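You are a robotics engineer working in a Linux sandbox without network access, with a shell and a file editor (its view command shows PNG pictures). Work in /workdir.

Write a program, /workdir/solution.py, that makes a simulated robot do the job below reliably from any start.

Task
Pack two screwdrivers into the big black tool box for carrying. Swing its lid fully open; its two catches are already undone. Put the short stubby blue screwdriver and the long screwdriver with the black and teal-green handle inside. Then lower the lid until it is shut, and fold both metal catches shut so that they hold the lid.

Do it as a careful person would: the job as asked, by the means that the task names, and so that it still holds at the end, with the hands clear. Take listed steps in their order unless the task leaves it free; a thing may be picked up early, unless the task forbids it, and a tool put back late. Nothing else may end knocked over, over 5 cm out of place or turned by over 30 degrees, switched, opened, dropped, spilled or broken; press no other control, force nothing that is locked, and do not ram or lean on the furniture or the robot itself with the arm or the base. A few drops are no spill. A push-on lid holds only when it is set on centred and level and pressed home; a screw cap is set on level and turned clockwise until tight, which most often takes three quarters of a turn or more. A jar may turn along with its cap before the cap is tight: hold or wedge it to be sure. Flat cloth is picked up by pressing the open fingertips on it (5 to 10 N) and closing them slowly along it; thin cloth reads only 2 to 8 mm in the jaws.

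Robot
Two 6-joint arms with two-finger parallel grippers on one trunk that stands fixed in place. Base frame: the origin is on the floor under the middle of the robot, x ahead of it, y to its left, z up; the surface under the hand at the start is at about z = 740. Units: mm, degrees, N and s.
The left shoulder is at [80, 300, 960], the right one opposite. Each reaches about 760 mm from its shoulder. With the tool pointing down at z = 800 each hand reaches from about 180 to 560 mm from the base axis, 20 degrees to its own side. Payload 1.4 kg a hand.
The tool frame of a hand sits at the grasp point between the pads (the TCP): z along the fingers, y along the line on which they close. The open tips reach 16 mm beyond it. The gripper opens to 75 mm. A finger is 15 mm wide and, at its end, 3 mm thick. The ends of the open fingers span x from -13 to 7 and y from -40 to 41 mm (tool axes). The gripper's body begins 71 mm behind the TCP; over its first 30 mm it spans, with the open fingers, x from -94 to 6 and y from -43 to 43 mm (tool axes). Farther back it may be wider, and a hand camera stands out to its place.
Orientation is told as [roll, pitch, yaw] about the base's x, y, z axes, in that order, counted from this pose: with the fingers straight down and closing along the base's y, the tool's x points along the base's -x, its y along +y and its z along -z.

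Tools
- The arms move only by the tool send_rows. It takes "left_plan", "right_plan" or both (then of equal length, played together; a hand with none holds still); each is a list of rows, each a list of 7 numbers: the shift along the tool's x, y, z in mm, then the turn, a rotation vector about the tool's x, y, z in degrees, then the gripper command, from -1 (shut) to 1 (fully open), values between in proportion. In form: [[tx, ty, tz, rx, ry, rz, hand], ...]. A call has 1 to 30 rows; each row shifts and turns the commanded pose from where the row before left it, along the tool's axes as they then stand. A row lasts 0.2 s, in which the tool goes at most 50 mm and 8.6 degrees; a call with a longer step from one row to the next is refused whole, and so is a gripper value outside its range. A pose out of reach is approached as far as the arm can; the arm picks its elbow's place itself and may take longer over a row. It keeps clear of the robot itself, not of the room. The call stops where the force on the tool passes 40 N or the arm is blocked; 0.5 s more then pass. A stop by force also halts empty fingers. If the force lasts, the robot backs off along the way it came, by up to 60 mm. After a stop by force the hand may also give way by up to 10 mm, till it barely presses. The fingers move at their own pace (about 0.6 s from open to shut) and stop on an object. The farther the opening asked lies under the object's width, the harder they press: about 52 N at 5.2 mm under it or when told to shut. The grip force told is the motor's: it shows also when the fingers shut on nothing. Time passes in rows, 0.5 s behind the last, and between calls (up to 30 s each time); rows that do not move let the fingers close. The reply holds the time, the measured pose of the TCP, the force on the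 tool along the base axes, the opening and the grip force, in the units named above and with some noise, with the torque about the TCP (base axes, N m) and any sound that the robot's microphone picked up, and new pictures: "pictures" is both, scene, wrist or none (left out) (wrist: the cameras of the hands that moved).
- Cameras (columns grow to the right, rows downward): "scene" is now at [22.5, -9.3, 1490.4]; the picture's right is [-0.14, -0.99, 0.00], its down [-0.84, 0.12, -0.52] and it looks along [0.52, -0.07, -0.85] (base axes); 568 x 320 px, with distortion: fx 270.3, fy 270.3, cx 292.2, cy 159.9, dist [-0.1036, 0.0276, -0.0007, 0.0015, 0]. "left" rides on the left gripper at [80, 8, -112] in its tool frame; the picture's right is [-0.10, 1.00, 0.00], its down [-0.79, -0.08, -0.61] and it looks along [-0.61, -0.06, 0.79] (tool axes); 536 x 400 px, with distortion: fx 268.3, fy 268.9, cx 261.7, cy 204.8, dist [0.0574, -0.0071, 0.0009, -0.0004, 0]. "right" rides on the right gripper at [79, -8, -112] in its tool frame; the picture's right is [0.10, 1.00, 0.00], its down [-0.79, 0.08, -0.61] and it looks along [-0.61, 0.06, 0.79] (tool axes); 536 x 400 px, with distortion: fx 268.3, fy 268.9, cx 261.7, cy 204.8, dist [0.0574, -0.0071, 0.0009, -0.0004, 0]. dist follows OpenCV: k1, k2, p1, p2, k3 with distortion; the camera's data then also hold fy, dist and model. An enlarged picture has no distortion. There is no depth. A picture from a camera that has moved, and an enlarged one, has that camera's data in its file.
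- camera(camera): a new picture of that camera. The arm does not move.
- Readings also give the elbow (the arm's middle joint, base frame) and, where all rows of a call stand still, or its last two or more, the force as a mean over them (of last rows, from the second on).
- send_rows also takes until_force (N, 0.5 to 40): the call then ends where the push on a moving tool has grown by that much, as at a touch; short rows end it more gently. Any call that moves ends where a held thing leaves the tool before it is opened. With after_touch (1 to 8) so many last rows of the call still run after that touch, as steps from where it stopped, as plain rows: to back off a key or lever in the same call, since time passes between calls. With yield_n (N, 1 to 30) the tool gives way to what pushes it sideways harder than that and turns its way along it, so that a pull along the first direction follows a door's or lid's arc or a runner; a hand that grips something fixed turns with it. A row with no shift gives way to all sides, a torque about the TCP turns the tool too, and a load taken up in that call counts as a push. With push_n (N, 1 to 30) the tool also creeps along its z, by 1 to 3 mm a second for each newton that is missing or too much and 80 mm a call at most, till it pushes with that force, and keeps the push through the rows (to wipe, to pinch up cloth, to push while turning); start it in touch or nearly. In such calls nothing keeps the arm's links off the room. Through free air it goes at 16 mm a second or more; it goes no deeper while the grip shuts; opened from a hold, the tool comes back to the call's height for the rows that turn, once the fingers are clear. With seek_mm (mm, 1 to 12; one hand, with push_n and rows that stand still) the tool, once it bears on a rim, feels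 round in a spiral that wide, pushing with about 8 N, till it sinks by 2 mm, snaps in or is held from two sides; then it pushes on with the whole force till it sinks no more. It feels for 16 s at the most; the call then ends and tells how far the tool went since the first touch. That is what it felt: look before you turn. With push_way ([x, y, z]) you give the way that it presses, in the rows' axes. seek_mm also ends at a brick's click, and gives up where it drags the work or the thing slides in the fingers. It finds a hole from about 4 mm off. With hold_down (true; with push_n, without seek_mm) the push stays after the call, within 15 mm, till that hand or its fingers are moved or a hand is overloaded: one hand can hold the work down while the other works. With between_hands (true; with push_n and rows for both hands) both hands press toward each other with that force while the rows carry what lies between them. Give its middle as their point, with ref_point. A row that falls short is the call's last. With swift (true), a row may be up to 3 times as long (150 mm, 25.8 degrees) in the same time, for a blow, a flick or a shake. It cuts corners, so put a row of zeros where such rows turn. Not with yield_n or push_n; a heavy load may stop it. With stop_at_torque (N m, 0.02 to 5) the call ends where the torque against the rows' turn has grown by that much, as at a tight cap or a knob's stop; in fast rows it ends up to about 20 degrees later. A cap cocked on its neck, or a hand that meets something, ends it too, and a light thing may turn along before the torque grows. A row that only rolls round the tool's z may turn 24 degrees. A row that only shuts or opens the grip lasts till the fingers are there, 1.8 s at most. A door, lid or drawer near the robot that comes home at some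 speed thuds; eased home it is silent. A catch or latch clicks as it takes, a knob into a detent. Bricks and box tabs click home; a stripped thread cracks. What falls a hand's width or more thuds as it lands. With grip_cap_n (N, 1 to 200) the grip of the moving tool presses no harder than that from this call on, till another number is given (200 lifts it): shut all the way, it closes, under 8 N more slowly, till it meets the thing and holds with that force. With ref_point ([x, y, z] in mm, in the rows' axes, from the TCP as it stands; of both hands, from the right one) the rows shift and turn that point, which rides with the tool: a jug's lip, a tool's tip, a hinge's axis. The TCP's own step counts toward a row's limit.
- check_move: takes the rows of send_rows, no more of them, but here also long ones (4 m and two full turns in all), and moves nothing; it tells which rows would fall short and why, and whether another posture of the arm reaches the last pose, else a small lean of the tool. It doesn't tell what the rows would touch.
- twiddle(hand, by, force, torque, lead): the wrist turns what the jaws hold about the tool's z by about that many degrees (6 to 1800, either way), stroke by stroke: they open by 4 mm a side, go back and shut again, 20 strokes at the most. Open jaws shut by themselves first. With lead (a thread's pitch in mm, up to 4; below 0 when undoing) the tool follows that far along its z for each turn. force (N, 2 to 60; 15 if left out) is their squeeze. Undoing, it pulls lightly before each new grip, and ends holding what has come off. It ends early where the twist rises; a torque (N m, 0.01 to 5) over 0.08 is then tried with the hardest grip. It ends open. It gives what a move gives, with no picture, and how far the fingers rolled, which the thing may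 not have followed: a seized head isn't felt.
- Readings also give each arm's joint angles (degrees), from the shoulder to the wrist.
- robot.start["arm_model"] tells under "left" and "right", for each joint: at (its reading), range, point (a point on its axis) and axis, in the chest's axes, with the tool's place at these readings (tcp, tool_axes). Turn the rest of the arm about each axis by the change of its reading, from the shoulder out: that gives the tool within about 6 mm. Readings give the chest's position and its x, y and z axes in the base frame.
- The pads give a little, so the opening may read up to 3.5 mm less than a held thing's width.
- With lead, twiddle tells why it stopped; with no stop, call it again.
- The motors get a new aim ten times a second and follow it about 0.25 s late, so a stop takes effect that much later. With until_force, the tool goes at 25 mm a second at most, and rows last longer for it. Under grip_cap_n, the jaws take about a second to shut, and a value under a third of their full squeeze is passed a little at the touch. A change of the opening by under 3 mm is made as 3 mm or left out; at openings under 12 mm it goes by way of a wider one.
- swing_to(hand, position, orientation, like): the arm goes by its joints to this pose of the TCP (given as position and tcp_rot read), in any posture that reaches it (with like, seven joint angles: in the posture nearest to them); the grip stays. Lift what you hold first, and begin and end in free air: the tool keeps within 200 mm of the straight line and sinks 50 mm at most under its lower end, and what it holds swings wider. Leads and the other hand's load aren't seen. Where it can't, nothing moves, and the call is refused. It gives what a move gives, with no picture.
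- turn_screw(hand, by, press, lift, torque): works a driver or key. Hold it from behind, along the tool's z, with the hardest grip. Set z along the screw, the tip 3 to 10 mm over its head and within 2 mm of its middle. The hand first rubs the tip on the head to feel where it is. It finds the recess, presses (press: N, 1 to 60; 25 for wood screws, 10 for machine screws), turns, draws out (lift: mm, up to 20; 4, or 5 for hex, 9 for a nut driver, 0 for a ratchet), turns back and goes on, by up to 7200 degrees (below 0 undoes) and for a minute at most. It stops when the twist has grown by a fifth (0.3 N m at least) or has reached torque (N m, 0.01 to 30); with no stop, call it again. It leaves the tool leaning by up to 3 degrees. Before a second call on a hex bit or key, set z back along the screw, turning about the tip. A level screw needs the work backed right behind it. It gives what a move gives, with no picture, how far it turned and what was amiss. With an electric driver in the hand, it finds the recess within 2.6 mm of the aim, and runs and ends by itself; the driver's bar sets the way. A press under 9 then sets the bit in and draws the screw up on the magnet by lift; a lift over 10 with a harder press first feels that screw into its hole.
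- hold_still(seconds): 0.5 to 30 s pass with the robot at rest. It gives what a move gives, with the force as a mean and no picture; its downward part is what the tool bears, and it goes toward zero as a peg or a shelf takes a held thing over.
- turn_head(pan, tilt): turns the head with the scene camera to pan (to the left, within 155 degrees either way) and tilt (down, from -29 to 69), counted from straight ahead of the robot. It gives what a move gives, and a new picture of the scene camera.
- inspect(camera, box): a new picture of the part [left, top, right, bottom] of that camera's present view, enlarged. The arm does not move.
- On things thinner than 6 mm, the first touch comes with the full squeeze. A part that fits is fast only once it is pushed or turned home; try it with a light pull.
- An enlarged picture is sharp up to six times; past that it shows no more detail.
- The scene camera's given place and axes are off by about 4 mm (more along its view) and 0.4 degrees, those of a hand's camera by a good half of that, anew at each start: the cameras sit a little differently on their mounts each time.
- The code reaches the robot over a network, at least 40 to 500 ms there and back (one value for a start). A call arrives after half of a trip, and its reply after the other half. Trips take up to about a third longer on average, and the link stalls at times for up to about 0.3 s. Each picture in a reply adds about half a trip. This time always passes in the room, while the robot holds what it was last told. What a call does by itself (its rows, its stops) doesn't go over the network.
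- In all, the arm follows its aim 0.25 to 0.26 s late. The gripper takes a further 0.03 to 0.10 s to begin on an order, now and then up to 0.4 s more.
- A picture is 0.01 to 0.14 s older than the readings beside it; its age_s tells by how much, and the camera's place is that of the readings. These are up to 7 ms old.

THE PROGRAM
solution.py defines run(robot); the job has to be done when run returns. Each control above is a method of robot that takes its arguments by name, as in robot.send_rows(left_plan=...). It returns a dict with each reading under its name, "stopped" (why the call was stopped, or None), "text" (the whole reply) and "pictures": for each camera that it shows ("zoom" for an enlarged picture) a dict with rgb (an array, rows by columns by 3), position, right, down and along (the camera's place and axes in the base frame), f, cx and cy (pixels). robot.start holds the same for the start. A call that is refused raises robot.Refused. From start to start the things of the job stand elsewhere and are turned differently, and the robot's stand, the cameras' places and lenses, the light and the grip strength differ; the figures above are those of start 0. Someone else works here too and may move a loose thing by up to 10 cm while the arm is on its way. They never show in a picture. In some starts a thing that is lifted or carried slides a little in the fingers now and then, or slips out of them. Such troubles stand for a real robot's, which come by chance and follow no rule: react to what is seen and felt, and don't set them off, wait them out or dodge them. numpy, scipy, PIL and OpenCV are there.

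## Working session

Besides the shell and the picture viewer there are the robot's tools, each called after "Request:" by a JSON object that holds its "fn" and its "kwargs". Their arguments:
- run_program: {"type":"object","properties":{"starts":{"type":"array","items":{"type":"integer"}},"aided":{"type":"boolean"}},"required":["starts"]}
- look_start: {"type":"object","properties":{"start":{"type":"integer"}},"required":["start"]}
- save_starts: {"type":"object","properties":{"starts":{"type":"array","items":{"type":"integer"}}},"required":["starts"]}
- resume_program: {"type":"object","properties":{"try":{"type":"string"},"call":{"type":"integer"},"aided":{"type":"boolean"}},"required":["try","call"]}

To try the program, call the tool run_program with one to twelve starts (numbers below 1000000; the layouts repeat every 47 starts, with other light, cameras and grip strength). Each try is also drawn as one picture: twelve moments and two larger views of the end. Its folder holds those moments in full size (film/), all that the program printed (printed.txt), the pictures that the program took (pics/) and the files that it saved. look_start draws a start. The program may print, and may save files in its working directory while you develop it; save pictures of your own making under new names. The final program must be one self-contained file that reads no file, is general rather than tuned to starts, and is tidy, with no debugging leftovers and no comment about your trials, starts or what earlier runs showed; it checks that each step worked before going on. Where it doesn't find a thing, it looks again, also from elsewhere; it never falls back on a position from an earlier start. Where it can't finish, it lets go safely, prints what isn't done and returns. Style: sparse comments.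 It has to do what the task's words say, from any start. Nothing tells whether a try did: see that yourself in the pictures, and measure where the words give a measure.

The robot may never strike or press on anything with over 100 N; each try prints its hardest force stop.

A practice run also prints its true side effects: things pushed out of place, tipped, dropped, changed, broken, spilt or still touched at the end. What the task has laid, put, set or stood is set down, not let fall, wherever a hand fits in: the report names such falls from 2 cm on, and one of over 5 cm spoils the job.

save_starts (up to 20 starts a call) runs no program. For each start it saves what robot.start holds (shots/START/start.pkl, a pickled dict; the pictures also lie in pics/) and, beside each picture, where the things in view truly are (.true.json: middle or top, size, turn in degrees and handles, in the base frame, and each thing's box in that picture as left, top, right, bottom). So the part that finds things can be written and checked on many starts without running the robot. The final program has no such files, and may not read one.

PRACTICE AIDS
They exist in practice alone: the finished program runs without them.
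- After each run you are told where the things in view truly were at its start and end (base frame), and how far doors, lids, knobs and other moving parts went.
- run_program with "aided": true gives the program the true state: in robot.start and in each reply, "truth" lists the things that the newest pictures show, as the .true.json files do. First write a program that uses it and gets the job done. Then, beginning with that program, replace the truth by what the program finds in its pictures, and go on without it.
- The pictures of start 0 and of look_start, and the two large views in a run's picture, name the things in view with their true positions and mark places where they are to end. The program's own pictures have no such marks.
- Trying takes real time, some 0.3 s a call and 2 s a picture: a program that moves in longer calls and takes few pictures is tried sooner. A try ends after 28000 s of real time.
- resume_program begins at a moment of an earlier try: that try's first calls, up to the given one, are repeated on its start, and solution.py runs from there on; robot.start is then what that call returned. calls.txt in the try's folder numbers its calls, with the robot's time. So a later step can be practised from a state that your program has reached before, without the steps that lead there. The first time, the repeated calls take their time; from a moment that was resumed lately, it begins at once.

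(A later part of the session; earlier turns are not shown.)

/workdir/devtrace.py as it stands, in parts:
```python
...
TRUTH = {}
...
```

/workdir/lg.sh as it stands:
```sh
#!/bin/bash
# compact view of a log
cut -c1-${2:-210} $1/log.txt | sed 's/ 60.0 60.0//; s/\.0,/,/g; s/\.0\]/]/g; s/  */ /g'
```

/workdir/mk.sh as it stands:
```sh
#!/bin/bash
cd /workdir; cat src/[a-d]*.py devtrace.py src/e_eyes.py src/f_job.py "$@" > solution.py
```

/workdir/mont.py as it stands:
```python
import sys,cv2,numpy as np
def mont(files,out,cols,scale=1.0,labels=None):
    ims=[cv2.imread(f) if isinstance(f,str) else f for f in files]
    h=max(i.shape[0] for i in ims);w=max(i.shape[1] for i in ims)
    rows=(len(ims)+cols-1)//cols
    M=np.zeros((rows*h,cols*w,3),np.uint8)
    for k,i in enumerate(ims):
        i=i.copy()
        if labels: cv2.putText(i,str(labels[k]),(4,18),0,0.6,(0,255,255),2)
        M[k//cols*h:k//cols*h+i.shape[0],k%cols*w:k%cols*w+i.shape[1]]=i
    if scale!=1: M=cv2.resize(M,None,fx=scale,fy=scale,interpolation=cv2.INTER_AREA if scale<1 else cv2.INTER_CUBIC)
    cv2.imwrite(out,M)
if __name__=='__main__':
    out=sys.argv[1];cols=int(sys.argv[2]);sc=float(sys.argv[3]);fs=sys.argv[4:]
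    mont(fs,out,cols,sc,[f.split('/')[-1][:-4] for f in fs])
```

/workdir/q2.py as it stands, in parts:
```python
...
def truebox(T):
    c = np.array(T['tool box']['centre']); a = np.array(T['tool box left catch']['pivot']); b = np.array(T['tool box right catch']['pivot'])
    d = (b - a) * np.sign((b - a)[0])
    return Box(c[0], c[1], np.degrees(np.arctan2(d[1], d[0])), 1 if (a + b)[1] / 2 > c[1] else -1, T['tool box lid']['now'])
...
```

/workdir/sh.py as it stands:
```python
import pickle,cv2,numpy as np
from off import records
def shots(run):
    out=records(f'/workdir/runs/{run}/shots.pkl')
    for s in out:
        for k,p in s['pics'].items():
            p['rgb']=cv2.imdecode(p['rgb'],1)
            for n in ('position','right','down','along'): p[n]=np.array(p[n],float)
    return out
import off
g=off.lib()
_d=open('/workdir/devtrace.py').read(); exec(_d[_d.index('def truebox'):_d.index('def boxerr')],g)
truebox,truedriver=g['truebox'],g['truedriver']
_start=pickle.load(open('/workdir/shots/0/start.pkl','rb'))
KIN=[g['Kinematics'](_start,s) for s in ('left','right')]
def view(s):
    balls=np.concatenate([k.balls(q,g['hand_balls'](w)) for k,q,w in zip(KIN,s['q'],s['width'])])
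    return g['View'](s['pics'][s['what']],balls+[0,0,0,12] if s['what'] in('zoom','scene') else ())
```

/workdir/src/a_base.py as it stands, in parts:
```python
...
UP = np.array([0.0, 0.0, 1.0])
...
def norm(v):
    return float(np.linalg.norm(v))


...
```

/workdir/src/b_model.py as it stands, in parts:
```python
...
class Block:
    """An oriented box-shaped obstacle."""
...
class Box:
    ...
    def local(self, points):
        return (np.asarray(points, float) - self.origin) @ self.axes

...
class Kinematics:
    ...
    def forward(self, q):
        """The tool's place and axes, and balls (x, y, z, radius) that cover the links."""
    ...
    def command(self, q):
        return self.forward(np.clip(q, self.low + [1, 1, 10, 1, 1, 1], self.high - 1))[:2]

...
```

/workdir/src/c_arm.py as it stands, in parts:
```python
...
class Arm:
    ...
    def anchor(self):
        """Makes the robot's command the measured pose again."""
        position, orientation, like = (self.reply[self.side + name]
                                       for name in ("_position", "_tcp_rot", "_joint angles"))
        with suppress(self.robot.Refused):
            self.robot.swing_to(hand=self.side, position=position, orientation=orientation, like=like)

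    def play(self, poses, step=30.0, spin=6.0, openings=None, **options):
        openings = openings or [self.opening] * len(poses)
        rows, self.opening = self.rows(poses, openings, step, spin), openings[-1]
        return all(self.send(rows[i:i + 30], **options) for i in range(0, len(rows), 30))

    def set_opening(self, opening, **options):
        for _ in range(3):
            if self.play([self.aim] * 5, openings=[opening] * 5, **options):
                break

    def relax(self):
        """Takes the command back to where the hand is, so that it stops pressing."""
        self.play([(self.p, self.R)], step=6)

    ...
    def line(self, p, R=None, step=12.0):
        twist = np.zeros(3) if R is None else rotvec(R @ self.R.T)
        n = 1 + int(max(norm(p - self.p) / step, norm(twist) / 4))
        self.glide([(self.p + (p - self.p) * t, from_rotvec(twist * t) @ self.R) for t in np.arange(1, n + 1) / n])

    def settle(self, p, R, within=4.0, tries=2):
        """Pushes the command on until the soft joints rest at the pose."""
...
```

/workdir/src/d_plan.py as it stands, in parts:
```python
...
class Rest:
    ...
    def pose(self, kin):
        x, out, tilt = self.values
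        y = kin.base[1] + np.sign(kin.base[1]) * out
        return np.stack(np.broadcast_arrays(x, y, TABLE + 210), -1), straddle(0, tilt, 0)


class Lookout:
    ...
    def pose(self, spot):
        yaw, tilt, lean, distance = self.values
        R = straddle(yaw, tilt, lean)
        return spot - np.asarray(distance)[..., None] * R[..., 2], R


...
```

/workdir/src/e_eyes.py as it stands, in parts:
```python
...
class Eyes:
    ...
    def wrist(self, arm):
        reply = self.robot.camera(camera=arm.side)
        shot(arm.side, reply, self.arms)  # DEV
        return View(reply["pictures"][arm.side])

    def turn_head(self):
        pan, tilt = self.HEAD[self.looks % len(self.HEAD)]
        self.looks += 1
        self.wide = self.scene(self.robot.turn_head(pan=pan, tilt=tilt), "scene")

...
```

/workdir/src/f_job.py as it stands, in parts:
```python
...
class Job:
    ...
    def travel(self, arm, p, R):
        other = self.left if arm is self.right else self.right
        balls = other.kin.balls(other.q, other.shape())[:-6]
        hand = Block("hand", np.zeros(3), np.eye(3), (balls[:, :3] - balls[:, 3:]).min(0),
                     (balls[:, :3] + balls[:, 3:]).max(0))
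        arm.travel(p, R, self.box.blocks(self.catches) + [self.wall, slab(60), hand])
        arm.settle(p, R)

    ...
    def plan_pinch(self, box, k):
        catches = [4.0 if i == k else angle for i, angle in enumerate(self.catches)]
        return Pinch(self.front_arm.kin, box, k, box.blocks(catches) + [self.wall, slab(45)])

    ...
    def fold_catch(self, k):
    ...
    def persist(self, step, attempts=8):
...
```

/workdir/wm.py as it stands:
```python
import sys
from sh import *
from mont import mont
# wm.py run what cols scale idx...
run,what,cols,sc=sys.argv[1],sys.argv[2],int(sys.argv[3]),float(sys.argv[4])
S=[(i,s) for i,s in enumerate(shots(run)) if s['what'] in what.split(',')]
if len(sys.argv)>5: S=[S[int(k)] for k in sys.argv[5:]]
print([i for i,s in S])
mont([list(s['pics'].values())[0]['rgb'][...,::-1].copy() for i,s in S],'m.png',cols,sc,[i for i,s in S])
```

```bash
cd /workdir && python wm.py 035_start157 left 4 0.65 1 3 5 13 18 20 23 25 28 33 38 39; ./lg.sh runs/035_start157 150 | sed -n '/^pinch 1/,$p' | cut -c1-125 | grep -B2 -E "^squeeze" | grep -v "^--" | head -36
```

```text
[40, 44, 46, 62, 69, 71, 76, 78, 83, 90, 101, 102]
 l t388.6 p[712 240 881] lag[ 6 6 17] F[-5 0 2] w74.8 box [631, 121] -176.0 -0.0 15.5 0.0 
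 l t392.6 p[717 232 895] lag[ 7 -7 20] F[2 1 0] w41.1 box [632, 120] -177.0 -0.0 4.3 0.0 stopped in row 9 (left hand): the he
squeeze 65 134 6.4 1
 l t402.4 p[700 238 880] lag[ 2 5 16] F[-2 1 3] w75.0 box [632, 120] -177.0 -0.0 4.3 0.0 
 l t407.5 p[698 221 894] lag[ 1 -15 22] F[0 0 0] w31.6 box [632, 119] -177.0 -0.0 4.3 0.0 stopped in row 14 (left hand): the 
squeeze 85 139 8.6 1
 l t415.3 p[718 240 880] lag[ 4 6 17] F[-3 1 3] w75.0 box [632, 119] -177.0 -0.0 4.3 0.0 
 l t420.2 p[718 231 895] lag[ 4 -7 25] F[0 0 0] w32.5 box [633, 118] -177.0 -0.0 4.3 0.0 stopped in row 14 (left hand): the h
squeeze 110 139 10.8 1
 l t429.4 p[709 240 880] lag[ 3 6 17] F[-3 1 3] w75.0 box [633, 118] -177.0 -0.0 4.3 0.0 
 l t432.7 p[706 221 892] lag[ 3 -15 24] F[3 1 1] w40.5 box [633, 117] -177.0 -0.0 4.3 0.0 stopped in row 8 (left hand): the h
squeeze 135 139 13.4 1
 l t459.2 p[696 240 879] lag[ 1 7 16] F[0 1 2] w74.5 box [633, 117] -177.0 -0.0 4.3 0.0 
 l t463.4 p[696 232 889] lag[ 2 -7 16] F[ 1 -1 2] w39.3 box [633, 117] -177.0 -0.0 4.3 0.0 
squeeze 65 134 6.7 1
 l t474.3 p[688 240 879] lag[ 1 7 16] F[-1 1 3] w75.0 box [633, 117] -177.0 -0.0 4.3 0.0 
 l t478.4 p[688 229 891] lag[ 3 -10 19] F[-7 -2 2] w32.0 box [633, 117] -177.0 -0.0 4.3 0.0 
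squeeze 85 139 8.8 1
 l t489.8 p[704 241 879] lag[ 1 7 16] F[0 1 4] w75.0 box [633, 117] -177.0 -0.0 4.3 0.0 
 l t493.9 p[703 229 892] lag[ 4 -10 22] F[-5 -1 2] w31.3 box [633, 117] -177.0 -0.0 4.3 0.0 
squeeze 110 139 11.1 1
 l t504.5 p[696 240 879] lag[ 1 6 16] F[0 2 4] w74.8 box [633, 117] -177.0 -0.0 4.3 0.0 
 l t508.8 p[695 227 891] lag[ 5 -10 24] F[0 0 2] w31.6 box [633, 117] -177.0 -0.0 4.3 0.0 
squeeze 135 139 13.7 1
 l t589.5 p[676 229 881] lag[ 3 4 10] F[7 2 3] w75.0 box [564, 112] -179.0 -0.0 4.3 0.0 
 l t593.0 p[677 220 894] lag[ 4 -8 19] F[3 0 1] w39.1 box [565, 110] -180.0 -0.0 4.3 0.0 stopped in row 10 (left hand): the h
squeeze 65 134 7.7 1
 l t601.6 p[668 230 880] lag[ 4 4 13] F[7 2 3] w75.0 box [565, 110] -180.0 -0.0 4.3 0.0 
 l t606.0 p[668 222 892] lag[ 3 -6 19] F[-4 -1 3] w31.5 box [565, 109] 180.0 -0.0 4.3 0.0 
squeeze 85 139 10.2 1
 l t616.5 p[674 242 858] lag[ -8 17 -21] F[2 3 0] w74.8 box [566, 106] 179.0 -0.0 4.3 0.0 
 l t621.0 p[670 231 861] lag[ 0 -9 12] F[13 0 2] w32.0 box [566, 106] 179.0 -0.0 6.6 0.0 
squeeze 110 139 13.6 1
 l t630.1 p[676 229 881] lag[2 4 5] F[9 2 3] w74.8 box [566, 106] 179.0 -0.0 4.3 0.0 
 l t633.7 p[673 207 893] lag[ 2 -19 24] F[10 1 2] w32.5 box [566, 104] 179.0 -0.0 4.4 0.0 stopped in row 10 (left hand): the 
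squeeze 135 139 16.1 1
```

View /workdir/m.png

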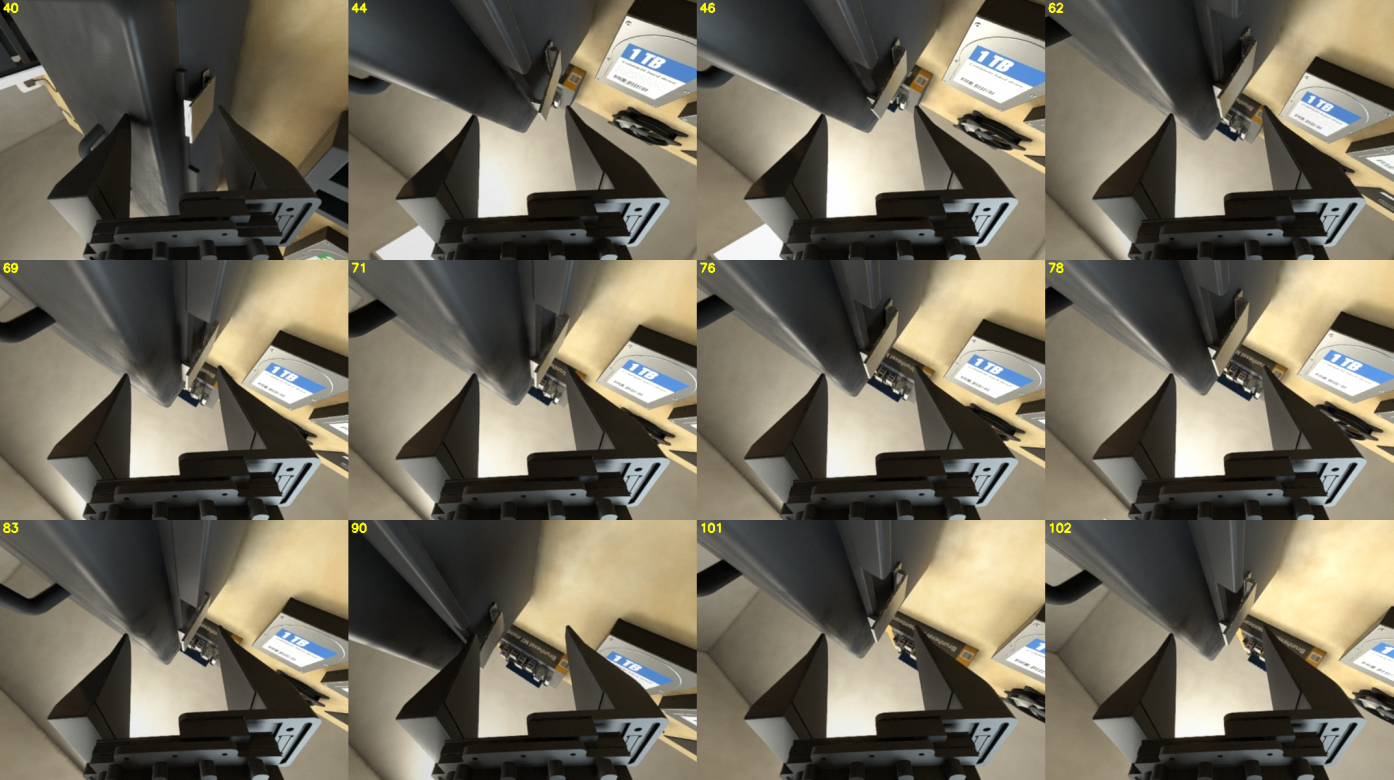

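```bash
cd /workdir && awk '{print}' runs/035_start157/calls.txt | cut -c1-70 | awk -F'[ :]+' '1' | sed -n '118,140p'; grep -n "^pinch 1" -B3 -A3 runs/035_start157/log.txt | head -8 | cut -c1-120; grep -n "^pinch 1" -B2 runs/035_start126/log.txt | head -3 | cut -c1-120; cut -c1-60 runs/035_start126/calls.txt | sed -n '108,124p'
```

```text
118 355.3 s send_rows
119 358.0 s send_rows
120 358.3 s camera
121 362.6 s send_rows
122 364.1 s send_rows
123 364.6 s inspect
124 368.4 s send_rows
125 372.8 s send_rows
126 373.0 s inspect
127 374.1 s camera
128 378.8 s send_rows
129 380.5 s send_rows
130 383.6 s send_rows
131 384.7 s send_rows
132 385.9 s send_rows
133 388.6 s send_rows
134 388.9 s camera
135 392.6 s send_rows
136 394.2 s send_rows
137 395.3 s send_rows
138 398.1 s send_rows
139 399.4 s send_rows
140 402.4 s send_rows
164-squeeze 65 134 18.0 1
165-  l t364.1 p[511 244 917] lag[ 2  0 -1] F[-7 -2 -2] w39.6 box [631.0, 121.0] -176.0 -0.0 60.0 0.0 
166-   seen box [631.1 120.5] 3.4 0.0 48 [25, 48, 48] ERR [ 0.1 -0.5] -0.2 0.0
167:pinch 1 4.0 [ 38.5  43.5  -8.4 -14.8]
168-  l t368.4 p[511 245 917] lag[ 2  0 -1] F[-5 -1 -1] w0.0 box [631.0, 121.0] -176.0 -0.0 60.0 0.0 
169-  l t372.8 p[711 314 842] lag[4 3 7] F[-3 -1  2] w0.0 box [631.0, 121.0] -176.0 -0.0 60.0 0.0 
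170-   seen box [630.6 120.5] 3.4 0.0 52 [52, 50, 50] ERR [-0.4 -0.5] -0.2 0.0
--
141-  l t350.6 p[509 233 923] lag[ 0 -2  5] F[0 0 1] w40.0 box [603.0, 97.0] 173.0 -0.0 60.0 0.0 
142-   seen box [606.7  90. ] -7.0 0.0 37 [34, 37, 37] ERR [ 3.7 -7. ] 0.4 0.0
143:pinch 1 7.7 [ 40.7  48.9 -14.6 -15.8]
108 343.3 s camera
109 347.8 s send_rows
110 349.3 s send_rows
111 350.6 s send_rows
112 351.2 s inspect
113 355.8 s send_rows
114 360.8 s send_rows
115 361.2 s inspect
116 362.3 s camera
117 367.2 s send_rows
118 369.0 s send_rows
119 371.4 s send_rows
120 372.7 s send_rows
121 374.0 s send_rows
122 376.6 s send_rows
123 377.0 s camera
124 381.0 s send_rows
```

```bash
cd /workdir && cat > xbase.py <<'EOF'

def setup(robot, catches=(0.0, 60.0)):
    job = Job(robot)
    for arm in job.left, job.right:
        arm.opening = arm.width
        arm.anchor()
    job.eyes.turn_head()
    job.box = truebox(TRUTH)
    job.wall = Block("wall", np.zeros(3), np.eye(3), [230, -1000, 0], [1300, -340, 1130])
    job.front_arm, job.back_arm = (job.left, job.right)[::job.box.side]
    job.catches = list(catches)
    return job

def state(job, tag, k=1):
    arm = job.front_arm; r = arm.reply; box = truebox(TRUTH)
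    tips = [box.local(arm.p + arm.R @ np.array([7.0, w * box.side * arm.width / 2, 16.0])) for w in (-1, 1)]
    F = np.array(r[arm.side + '_ft_force']) @ box.axes
    print(tag, f"w{arm.width:.0f} g{r[arm.side + '_finger_force']:.0f} in{np.round(tips[0]).astype(int)} out{np.round(tips[1]).astype(int)} F{np.round(F).astype(int)} slope{np.degrees(np.arcsin(abs(arm.R[2,1]))):.0f}",
          min(99, TRUTH['tool box left catch']['now']), TRUTH['tool box right catch']['now'], box.origin[:2].astype(int), 'STOP' if r['stopped'] else '', 'CLICK' if 'click' in r['text'] else '')
EOF
cat > x.py <<'EOF'

def run(robot):
    job = setup(robot); arm = job.front_arm
    def squeeze(pinch, box, lead, height):
        p, R, hover = pinch.pose(box)
        arm.line(hover, R); arm.set_opening(pinch.OPENING); arm.settle(hover, R); arm.line(p - 15 * UP, R, 6)
        state(job, 'touch')
        on_lid, on_catch = pinch.tips(box, pinch.OPENING - 20)
        give = arm.kin.give(arm.q, on_lid, -UP) + arm.kin.give(arm.q, on_catch, -0.42 * box.front)
        force = min(lead / norm(arm.kin.forward(arm.q + give)[0] - arm.p), 22.0); q = arm.q
        print('force', force, 'q', q, 'give', force * give)
        arm.play([arm.kin.command(q + s * force * give) for s in (0.3, 0.6, 0.8, 1, 1)], 49, 8.5); state(job, 'lean')
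        job.eyes.wrist(arm)
        for o in 60, 52, 45, 38, 31:
            arm.play([arm.kin.command(q + force * give)] * 2, 49, 8.5, [o] * 2); state(job, f'  o{o}')
            job.eyes.wrist(arm)
            if arm.reply['stopped'] or arm.clicks: break
        arm.relax(); arm.line(hover, R)
    job.squeeze = squeeze
    job.SQUEEZES = [(65, 134, 0), (135, 139, 0), (200, 139, 0)]
    job.persist(lambda: job.fold_catch(1), 1)
EOF
./mk.sh xbase.py x.py
```

```text
(no output)
```

Request:
{"fn": "resume_program", "kwargs": {"try": "runs/035_start157", "call": 123, "aided": true}}

```text
start 157: the program ran to its end; ended at 436 s after 45 calls; force stops 0; side effects: none; picture: runs/036_start157/film.png
truly, at the start (base frame, mm): tool box lid middle [631.0, 128.0, 896.0], turned to -0.0 degrees (shut 0.0, open 105.0); stubby screwdriver middle [610.0, -90.0, 755.0], turned 90.0 degrees; tool box middle [631.0, 123.0, 801.0], turned -177.0 degrees; screwdriver middle [476.0, -177.0, 756.0], turned 94.0 degrees; tool box left catch middle [734.0, 256.0, 835.0], turned to 60.0 degrees (shut 0.0, open 60.0); tool box right catch middle [514.0, 244.0, 835.0], turned to 60.0 degrees (shut 0.0, open 60.0); fan connector middle [502.0, -285.0, 743.0], turned 173.0 degrees; washer bag middle [448.0, -260.0, 748.0]; dusting brush middle [405.0, 370.0, 748.0], turned -178.0 degrees; washer middle [451.0, -237.0, 741.0], turned 90.0 degrees; fan lead middle [533.0, -222.0, 742.0]; case fan rotor middle [592.0, -257.0, 753.0], turned to -0.0 degrees (shut 0.0, open 360.0); case fan middle [592.0, -257.0, 752.0], turned 118.0 degrees; washer middle [440.0, -225.0, 741.0], turned 90.0 degrees; computer middle [479.0, -486.0, 922.0], turned 85.0 degrees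; sponge middle [370.0, 470.0, 756.0]
truly, at the end (base frame, mm): tool box lid middle [631.0, 125.0, 896.0], turned to -0.0 degrees (shut 0.0, open 105.0); tool box middle [632.0, 120.0, 801.0], turned -177.0 degrees; tool box left catch middle [735.0, 238.0, 853.0], turned to 4.3 degrees (shut 0.0, open 60.0); tool box right catch middle [515.0, 223.0, 854.0], turned to 0.0 degrees (shut 0.0, open 60.0); dock switch middle [654.0, 346.0, 767.0], turned to -10.0 degrees (shut -10.0, open 10.0); hard drive middle [812.0, 317.0, 753.0], turned 92.0 degrees; drive dock middle [606.0, 400.0, 773.0], turned 90.0 degrees; washer bag middle [448.0, -260.0, 748.0]; warranty leaflet middle [384.0, -101.0, 740.0], its own corners [[431.0, -163.0, 740.0], [428.0, -38.0, 741.0], [338.0, -40.0, 740.0], [341.0, -165.0, 740.0]], 100% lying open; hard drive middle [812.0, 454.0, 753.0], turned 87.0 degrees; supply switch middle [321.0, -474.0, 800.0], turned to -10.0 degrees (shut -10.0, open 10.0); computer middle [479.0, -486.0, 922.0], turned 85.0 degrees; fan connector middle [502.0, -285.0, 743.0], turned 173.0 degrees; fan lead middle [533.0, -222.0, 742.0]; spare mainboard middle [1040.0, 140.0, 803.0], turned 90.0 degrees; case fan rotor middle [592.0, -257.0, 753.0], turned to -0.0 degrees (shut 0.0, open 360.0)
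truly, parts that move: tool box lid turns from 0 (shut) to 105 (open) degrees: -0 at the start, -0 to 105 on the way, -0 at the end; tool box left catch turns from 0 (shut) to 60 (open) degrees: 60 at the start, 4.3 to 60 on the way, 4.3 at the end; tool box right catch turns from 0 (shut) to 60 (open) degrees: 60 at the start, 0 to 60 on the way, 0 at the end; case fan rotor turns from 0 (shut) to 360 (open) degrees: -0 at the start, -0 to -0 on the way, -0 at the end; speed dial turns from 0 (shut) to 270 (open) degrees: 0 at the start, 0 to 0 on the way, 0 at the end; tester switch turns from -10 (shut) to 10 (open) degrees: -10 at the start, -10 to -10 on the way, -10 at the end; supply switch turns from -10 (shut) to 10 (open) degrees: -10 at the start, -10 to -10 on the way, -10 at the end; dock switch turns from -10 (shut) to 10 (open) degrees: -10 at the start, -10 to -10 on the way, -10 at the end
touch w75 g0 in[ 88  73 151] out[ 98 129 103] F[1 1 2] slope40 13.1 0.0 [631 121]  
force 6.485608734003308 q [  4.   62.5  51.3  11.8 -33.  -25.9] give [-1.3  2.9  1.8  5.4  0.5  0.9]
lean w75 g1 in[ 87  72 149] out[ 97 129 101] F[-4  2  5] slope40 13.2 0.0 [631 121]  
  o60 w60 g2 in[ 87  72 149] out[ 96 117 110] F[3 1 6] slope41 13.2 0.0 [631 121]  
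  o52 w52 g2 in[ 87  73 149] out[ 95 112 114] F[-1  2  6] slope41 4.3 0.0 [631 121]  
  o45 w44 g0 in[ 90  78 154] out[ 98 110 125] F[3 2 0] slope41 4.3 0.0 [632 121] STOP 
touch w75 g0 in[ 85  74 151] out[ 95 131 103] F[0 1 4] slope40 4.3 0.0 [632 120]  
force 13.57323919141005 q [  4.   62.3  51.3  12.5 -33.  -25.8] give [-2.7  6.1  3.8 11.1  1.1  1.8]
lean w75 g0 in[ 87  70 155] out[ 97 125 106] F[5 0 2] slope41 4.3 0.0 [632 120] STOP 
  o60 w60 g0 in[ 85  68 154] out[ 94 112 114] F[6 1 1] slope42 4.3 0.0 [632 120] STOP 
touch w75 g0 in[ 85  77 151] out[ 95 133 103] F[3 2 4] slope40 4.3 0.0 [632 120]  
force 20.06591251077125 q [  4.3  62.2  51.8  11.8 -33.2 -25.9] give [-3.9  9.   5.6 16.6  1.6  2.7]
lean w75 g1 in[ 84  71 151] out[ 93 127 101] F[-5 -1  2] slope42 4.3 0.0 [632 120] STOP 
  o60 w60 g0 in[ 82  69 152] out[ 90 112 112] F[-9  1  0] slope42 4.3 0.0 [632 120] STOP 
Hitch: the catch does not click.
```

```bash
cd /workdir && ./lg.sh runs/036_start157 250 | sed 's/box \[[^]]*\]//' | cut -c1-220 | tail -32
```

```text
 l t377.5 p[707 314 839] lag[-1 2 5] F[-7 -1 1] w0.0  -176.0 -0.0 60.0 0.0 
 l t378.6 p[713 314 844] lag[1 4 5] F[-3 0 1] w0.0  -176.0 -0.0 60.0 0.0 
 seen  3.5 0.0 51 [51, 49, 49] ERR [ 0.4 -0.4] -0.2 0.0
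 l t384.8 p[712 278 896] lag[ 0 0 -7] F[-2 -1 -1] w0.0  -176.0 -0.0 13.1 0.0 
 l t386.4 p[709 253 917] lag[ 0 2 -8] F[6 1 0] w0.0  -176.0 -0.0 13.1 0.0 
 l t389.4 p[709 254 916] lag[ 0 3 -8] F[-1 0 0] w74.8  -176.0 -0.0 13.1 0.0 
 l t390.5 p[708 252 916] lag[ 0 3 -12] F[ 4 1 -2] w74.8  -176.0 -0.0 13.1 0.0 
 l t393.1 p[711 239 879] lag[ 3 4 17] F[1 1 2] w74.8  -176.0 -0.0 13.1 0.0 
 l t394.8 p[710 238 877] lag[27 13 54] F[-4 2 5] w75.0  -176.0 -0.0 13.2 0.0 
 l t396.6 p[710 232 881] lag[27 8 58] F[3 2 6] w60.2  -176.0 -0.0 13.2 0.0 
 l t398.3 p[710 230 883] lag[27 5 60] F[-1 2 6] w52.5  -176.0 -0.0 4.3 0.0 
 l t400.5 p[713 232 891] lag[31 8 68] F[3 2 0] w43.5  -177.0 -0.0 4.3 0.0 stopped in row 2 (left hand): the held thing left the tool; the commanded pose is now the measured one stopped in row 2 (left hand): the held thin
 l t401.8 p[713 232 891] lag[0 0 0] F[2 0 0] w43.5  -177.0 -0.0 4.3 0.0 
 l t403.3 p[706 252 911] lag[ -4 -4 -17] F[ 4 1 -2] w43.5  -177.0 -0.0 4.3 0.0 
 l t404.5 p[707 251 914] lag[ -4 -2 -15] F[ 2 0 -2] w43.5  -177.0 -0.0 4.3 0.0 
 l t406.4 p[708 251 916] lag[ -3 -2 -14] F[6 1 0] w74.6  -177.0 -0.0 4.3 0.0 
 l t407.6 p[707 251 918] lag[ -4 -4 -17] F[ 3 -1 0] w74.6  -177.0 -0.0 4.3 0.0 
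 l t410.1 p[709 239 879] lag[ 1 4 16] F[0 1 4] w74.6  -177.0 -0.0 4.3 0.0 
 l t412.3 p[711 234 882] lag[ 68 23 113] F[4 0 2] w74.6  -177.0 -0.0 4.3 0.0 stopped in row 5 (left hand): the arm was blocked (hand on something outside); the commanded pose is now the measured one stopped in row 5 (lef
 l t414.8 p[710 227 885] lag[ 67 16 117] F[6 1 1] w59.7  -177.0 -0.0 4.3 0.0 stopped in row 4 (left hand): the arm was blocked (hand on something outside); the commanded pose is now the measured one stopped in row 4 (lef
 l t416.1 p[708 228 883] lag[-2 1 -2] F[2 0 0] w59.7  -177.0 -0.0 4.3 0.0 
 l t417.8 p[705 253 906] lag[ -4 -1 -12] F[-3 -1 -1] w59.7  -177.0 -0.0 4.3 0.0 
 l t419.2 p[704 252 907] lag[ -4 1 -19] F[6 0 0] w59.7  -177.0 -0.0 4.3 0.0 
 l t422.0 p[704 252 907] lag[ -4 1 -19] F[0 0 1] w74.6  -177.0 -0.0 4.3 0.0 
 l t423.2 p[704 253 913] lag[ -4 1 -23] F[7 1 0] w74.6  -177.0 -0.0 4.3 0.0 
 l t424.4 p[707 252 927] lag[ -4 1 -18] F[-1 0 -1] w74.6  -177.0 -0.0 4.3 0.0 
 l t427.3 p[709 241 878] lag[ 1 6 16] F[3 2 4] w74.6  -177.0 -0.0 4.3 0.0 
 l t429.8 p[708 235 877] lag[105 34 153] F[-5 -2 2] w74.8  -177.0 -0.0 4.3 0.0 stopped in row 6 (left hand): the arm was blocked (hand on something outside); the commanded pose is now the measured one stopped in row 6 (l
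 l t432.7 p[706 227 883] lag[103 26 159] F[-9 0 0] w59.7  -177.0 -0.0 4.3 0.0 stopped in row 5 (left hand): the arm was blocked (hand on something outside); the commanded pose is now the measured one stopped in row 5 (le
 l t434.1 p[705 228 882] lag[-1 1 -1] F[-7 -1 0] w59.8  -177.0 -0.0 4.3 0.0 
 l t435.8 p[704 254 910] lag[-5 -2 -5] F[-9 -2 0] w59.7  -177.0 -0.0 4.3 0.0 
TROUBLE the catch does not click
```

```bash
cd /workdir && cat > x.py <<'EOF'

def run(robot):
    job = setup(robot); arm = job.front_arm
    def squeeze(pinch, box, lead, inward=0.42):
        p, R, hover = pinch.pose(box)
        arm.set_opening(pinch.OPENING); job.travel(arm, hover + 20 * UP, R)
        arm.line(hover, R); arm.settle(hover, R); arm.line(p - 15 * UP, R, 6)
        on_lid, on_catch = pinch.tips(box, pinch.OPENING - 20)
        give = arm.kin.give(arm.q, on_lid, -UP) + arm.kin.give(arm.q, on_catch, -inward * box.front)
        force = min(lead / norm(arm.kin.forward(arm.q + give)[0] - arm.p), 22.0); q = arm.q
        print('== k', pinch.k, pinch.values, 'force', round(force, 1))
        arm.play([arm.kin.command(q + s * force * give) for s in (0.3, 0.6, 0.8, 1, 1)], 49, 8.5, [75, 75, 70, 65, 60])
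        for o in np.arange(56, 30, -3.2):
            arm.play([arm.kin.command(q + force * give)] * 2, 49, 8.5, [o] * 2)
            if arm.reply[arm.side + '_finger_force'] > 1.5 or arm.reply['stopped'] or 'click' in arm.reply['text']: state(job, f'  o{o:.0f}')
            if arm.reply['stopped'] or arm.clicks: break
        arm.relax(); arm.line(hover, R)
    box = job.box
    for k, lead in (0, 25), (0, 65):
        squeeze(job.plan_pinch(box, k), box, lead)
    job.SQUEEZES = []
    job.persist(lambda: job.fold_catch(1), 1)
    box = truebox(TRUTH)
    for slope, skew, lead in (38, -8, 65), (38, -8, 90), (48, -8, 65), (30, -8, 65):
        pinch = job.plan_pinch(box, 1); pinch.values[0] = slope; pinch.values[2] = skew
        if not arm.clicks: squeeze(pinch, truebox(TRUTH), lead)
EOF
./mk.sh xbase.py x.py
```

```text
(no output)
```

Request:
{"fn": "resume_program", "kwargs": {"try": "runs/035_start157", "call": 123, "aided": true}}

```text
start 157: the program crashed; ended at 487 s after 73 calls; force stops 0; side effects: none; picture: runs/037_start157/film.png
truly, at the start (base frame, mm): tool box lid middle [631.0, 128.0, 896.0], turned to -0.0 degrees (shut 0.0, open 105.0); stubby screwdriver middle [610.0, -90.0, 755.0], turned 90.0 degrees; tool box middle [631.0, 123.0, 801.0], turned -177.0 degrees; screwdriver middle [476.0, -177.0, 756.0], turned 94.0 degrees; tool box left catch middle [734.0, 256.0, 835.0], turned to 60.0 degrees (shut 0.0, open 60.0); tool box right catch middle [514.0, 244.0, 835.0], turned to 60.0 degrees (shut 0.0, open 60.0); fan connector middle [502.0, -285.0, 743.0], turned 173.0 degrees; washer bag middle [448.0, -260.0, 748.0]; dusting brush middle [405.0, 370.0, 748.0], turned -178.0 degrees; washer middle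 [451.0, -237.0, 741.0], turned 90.0 degrees; fan lead middle [533.0, -222.0, 742.0]; case fan rotor middle [592.0, -257.0, 753.0], turned to -0.0 degrees (shut 0.0, open 360.0); case fan middle [592.0, -257.0, 752.0], turned 118.0 degrees; washer middle [440.0, -225.0, 741.0], turned 90.0 degrees; computer middle [479.0, -486.0, 922.0], turned 85.0 degrees; sponge middle [370.0, 470.0, 756.0]
truly, at the end (base frame, mm): tool box lid middle [632.0, 123.0, 896.0], turned to -0.0 degrees (shut 0.0, open 105.0); tool box middle [632.0, 118.0, 801.0], turned -177.0 degrees; tool box left catch middle [736.0, 235.0, 853.0], turned to 4.3 degrees (shut 0.0, open 60.0); tool box right catch middle [516.0, 220.0, 854.0], turned to 0.0 degrees (shut 0.0, open 60.0); dock switch middle [654.0, 346.0, 767.0], turned to -10.0 degrees (shut -10.0, open 10.0); hard drive middle [812.0, 317.0, 753.0], turned 92.0 degrees; drive dock middle [606.0, 400.0, 773.0], turned 90.0 degrees; washer bag middle [448.0, -260.0, 748.0]; warranty leaflet middle [384.0, -101.0, 740.0], its own corners [[431.0, -163.0, 740.0], [428.0, -38.0, 741.0], [338.0, -40.0, 740.0], [341.0, -165.0, 740.0]], 100% lying open; hard drive middle [812.0, 454.0, 753.0], turned 87.0 degrees; supply switch middle [321.0, -474.0, 800.0], turned to -10.0 degrees (shut -10.0, open 10.0); computer middle [479.0, -486.0, 922.0], turned 85.0 degrees; fan connector middle [502.0, -285.0, 743.0], turned 173.0 degrees; fan lead middle [533.0, -222.0, 742.0]; spare mainboard middle [1040.0, 140.0, 803.0], turned 90.0 degrees; case fan rotor middle [592.0, -257.0, 753.0], turned to -0.0 degrees (shut 0.0, open 360.0)
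truly, parts that move: tool box lid turns from 0 (shut) to 105 (open) degrees: -0 at the start, -0 to -0 on the way, -0 at the end; tool box left catch turns from 0 (shut) to 60 (open) degrees: 60 at the start, 3.8 to 60 on the way, 4.3 at the end; tool box right catch turns from 0 (shut) to 60 (open) degrees: 60 at the start, 0 to 60 on the way, 0 at the end; case fan rotor turns from 0 (shut) to 360 (open) degrees: -0 at the start, -0 to -0 on the way, -0 at the end; supply switch turns from -10 (shut) to 10 (open) degrees: -10 at the start, -10 to -10 on the way, -10 at the end; dock switch turns from -10 (shut) to 10 (open) degrees: -10 at the start, -10 to -10 on the way, -10 at the end
1 120]  
  o50 w51 g16 in[-120   71  149] out[-120  110  116] F[-2  5 17] slope41 60.0 -0.0 [631 120]  
  o46 w46 g0 in[-122   77  153] out[-123  111  122] F[0 0 1] slope42 60.0 0.0 [632 119] STOP 
Hitch: the catch does not click.
== k 1 [ 38.   42.7  -8.  -14. ] force 6.5
  o56 w56 g3 in[ 88  67 149] out[ 98 110 115] F[-5  3  7] slope37 4.2 0.0 [632 119]  
  o53 w54 g0 in[ 92  69 152] out[103 110 120] F[ 9  1 -1] slope37 4.3 0.0 [632 119] STOP 
== k 1 [ 38.   42.7  -8.  -14. ] force 9.1
  o56 w57 g2 in[ 82  68 148] out[ 90 111 112] F[-1  3  8] slope39 4.3 0.0 [632 119]  
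  o53 w52 g6 in[ 82  70 147] out[ 89 109 114] F[-1  3  9] slope40 3.9 0.0 [632 119]  
  o50 w50 g0 in[ 83  74 155] out[ 91 111 123] F[6 0 1] slope40 4.3 0.0 [632 118] STOP 
== k 1 [ 48.   42.7  -8.  -14. ] force 6.7
  o56 w56 g2 in[ 85  84 148] out[ 93 121 107] F[2 1 6] slope48 4.3 0.0 [632 118]  
  o53 w54 g2 in[ 84  84 148] out[ 93 119 109] F[1 2 7] slope48 4.3 0.0 [632 118]  
  o50 w50 g2 in[ 84  85 149] out[ 92 117 111] F[6 3 8] slope48 4.3 0.0 [632 118]  
  o46 w47 g3 in[ 84  85 148] out[ 92 115 114] F[3 2 8] slope48 4.3 0.0 [632 118]  
  o43 w44 g3 in[ 85  85 148] out[ 92 113 115] F[0 0 8] slope48 4.3 0.0 [632 118]  
  o40 w40 g3 in[ 84  85 148] out[ 91 111 118] F[0 1 8] slope48 4.3 0.0 [632 118]  
  o37 w38 g6 in[ 85  85 148] out[ 91 109 120] F[1 1 8] slope48 3.9 0.0 [632 118]  
  o34 w35 g7 in[ 84  86 148] out[ 90 109 122] F[0 2 8] slope48 3.8 0.0 [632 118]  
  o30 w30 g0 in[ 86  86 155] out[ 91 106 132] F[1 0 0] slope49 4.3 0.0 [632 118] STOP 
Traceback (most recent call last):
  File "solution.py", line 1590, in run
    if not arm.clicks: squeeze(pinch, truebox(TRUTH), lead)
                       ~~~~~~~^^^^^^^^^^^^^^^^^^^^^^^^^^^^^
  File "solution.py", line 1570, in squeeze
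    arm.set_opening(pinch.OPENING); job.travel(arm, hover + 20 * UP, R)
                                    ~~~~~~~~~~^^^^^^^^^^^^^^^^^^^^^^^^^
  File "solution.py", line 1172, in travel
    arm.travel(p, R, self.box.blocks(self.catches) + [self.wall, slab(60), hand])
    ~~~~~~~~~~^^^^^^^^^^^^^^^^^^^^^^^^^^^^^^^^^^^^^^^^^^^^^^^^^^^^^^^^^^^^^^^^^^^
  File "solution.py", line 472, in travel
    raise Trouble(f"the {self.side} arm does not reach")
<run_path>.Trouble: the left arm does not reach
```

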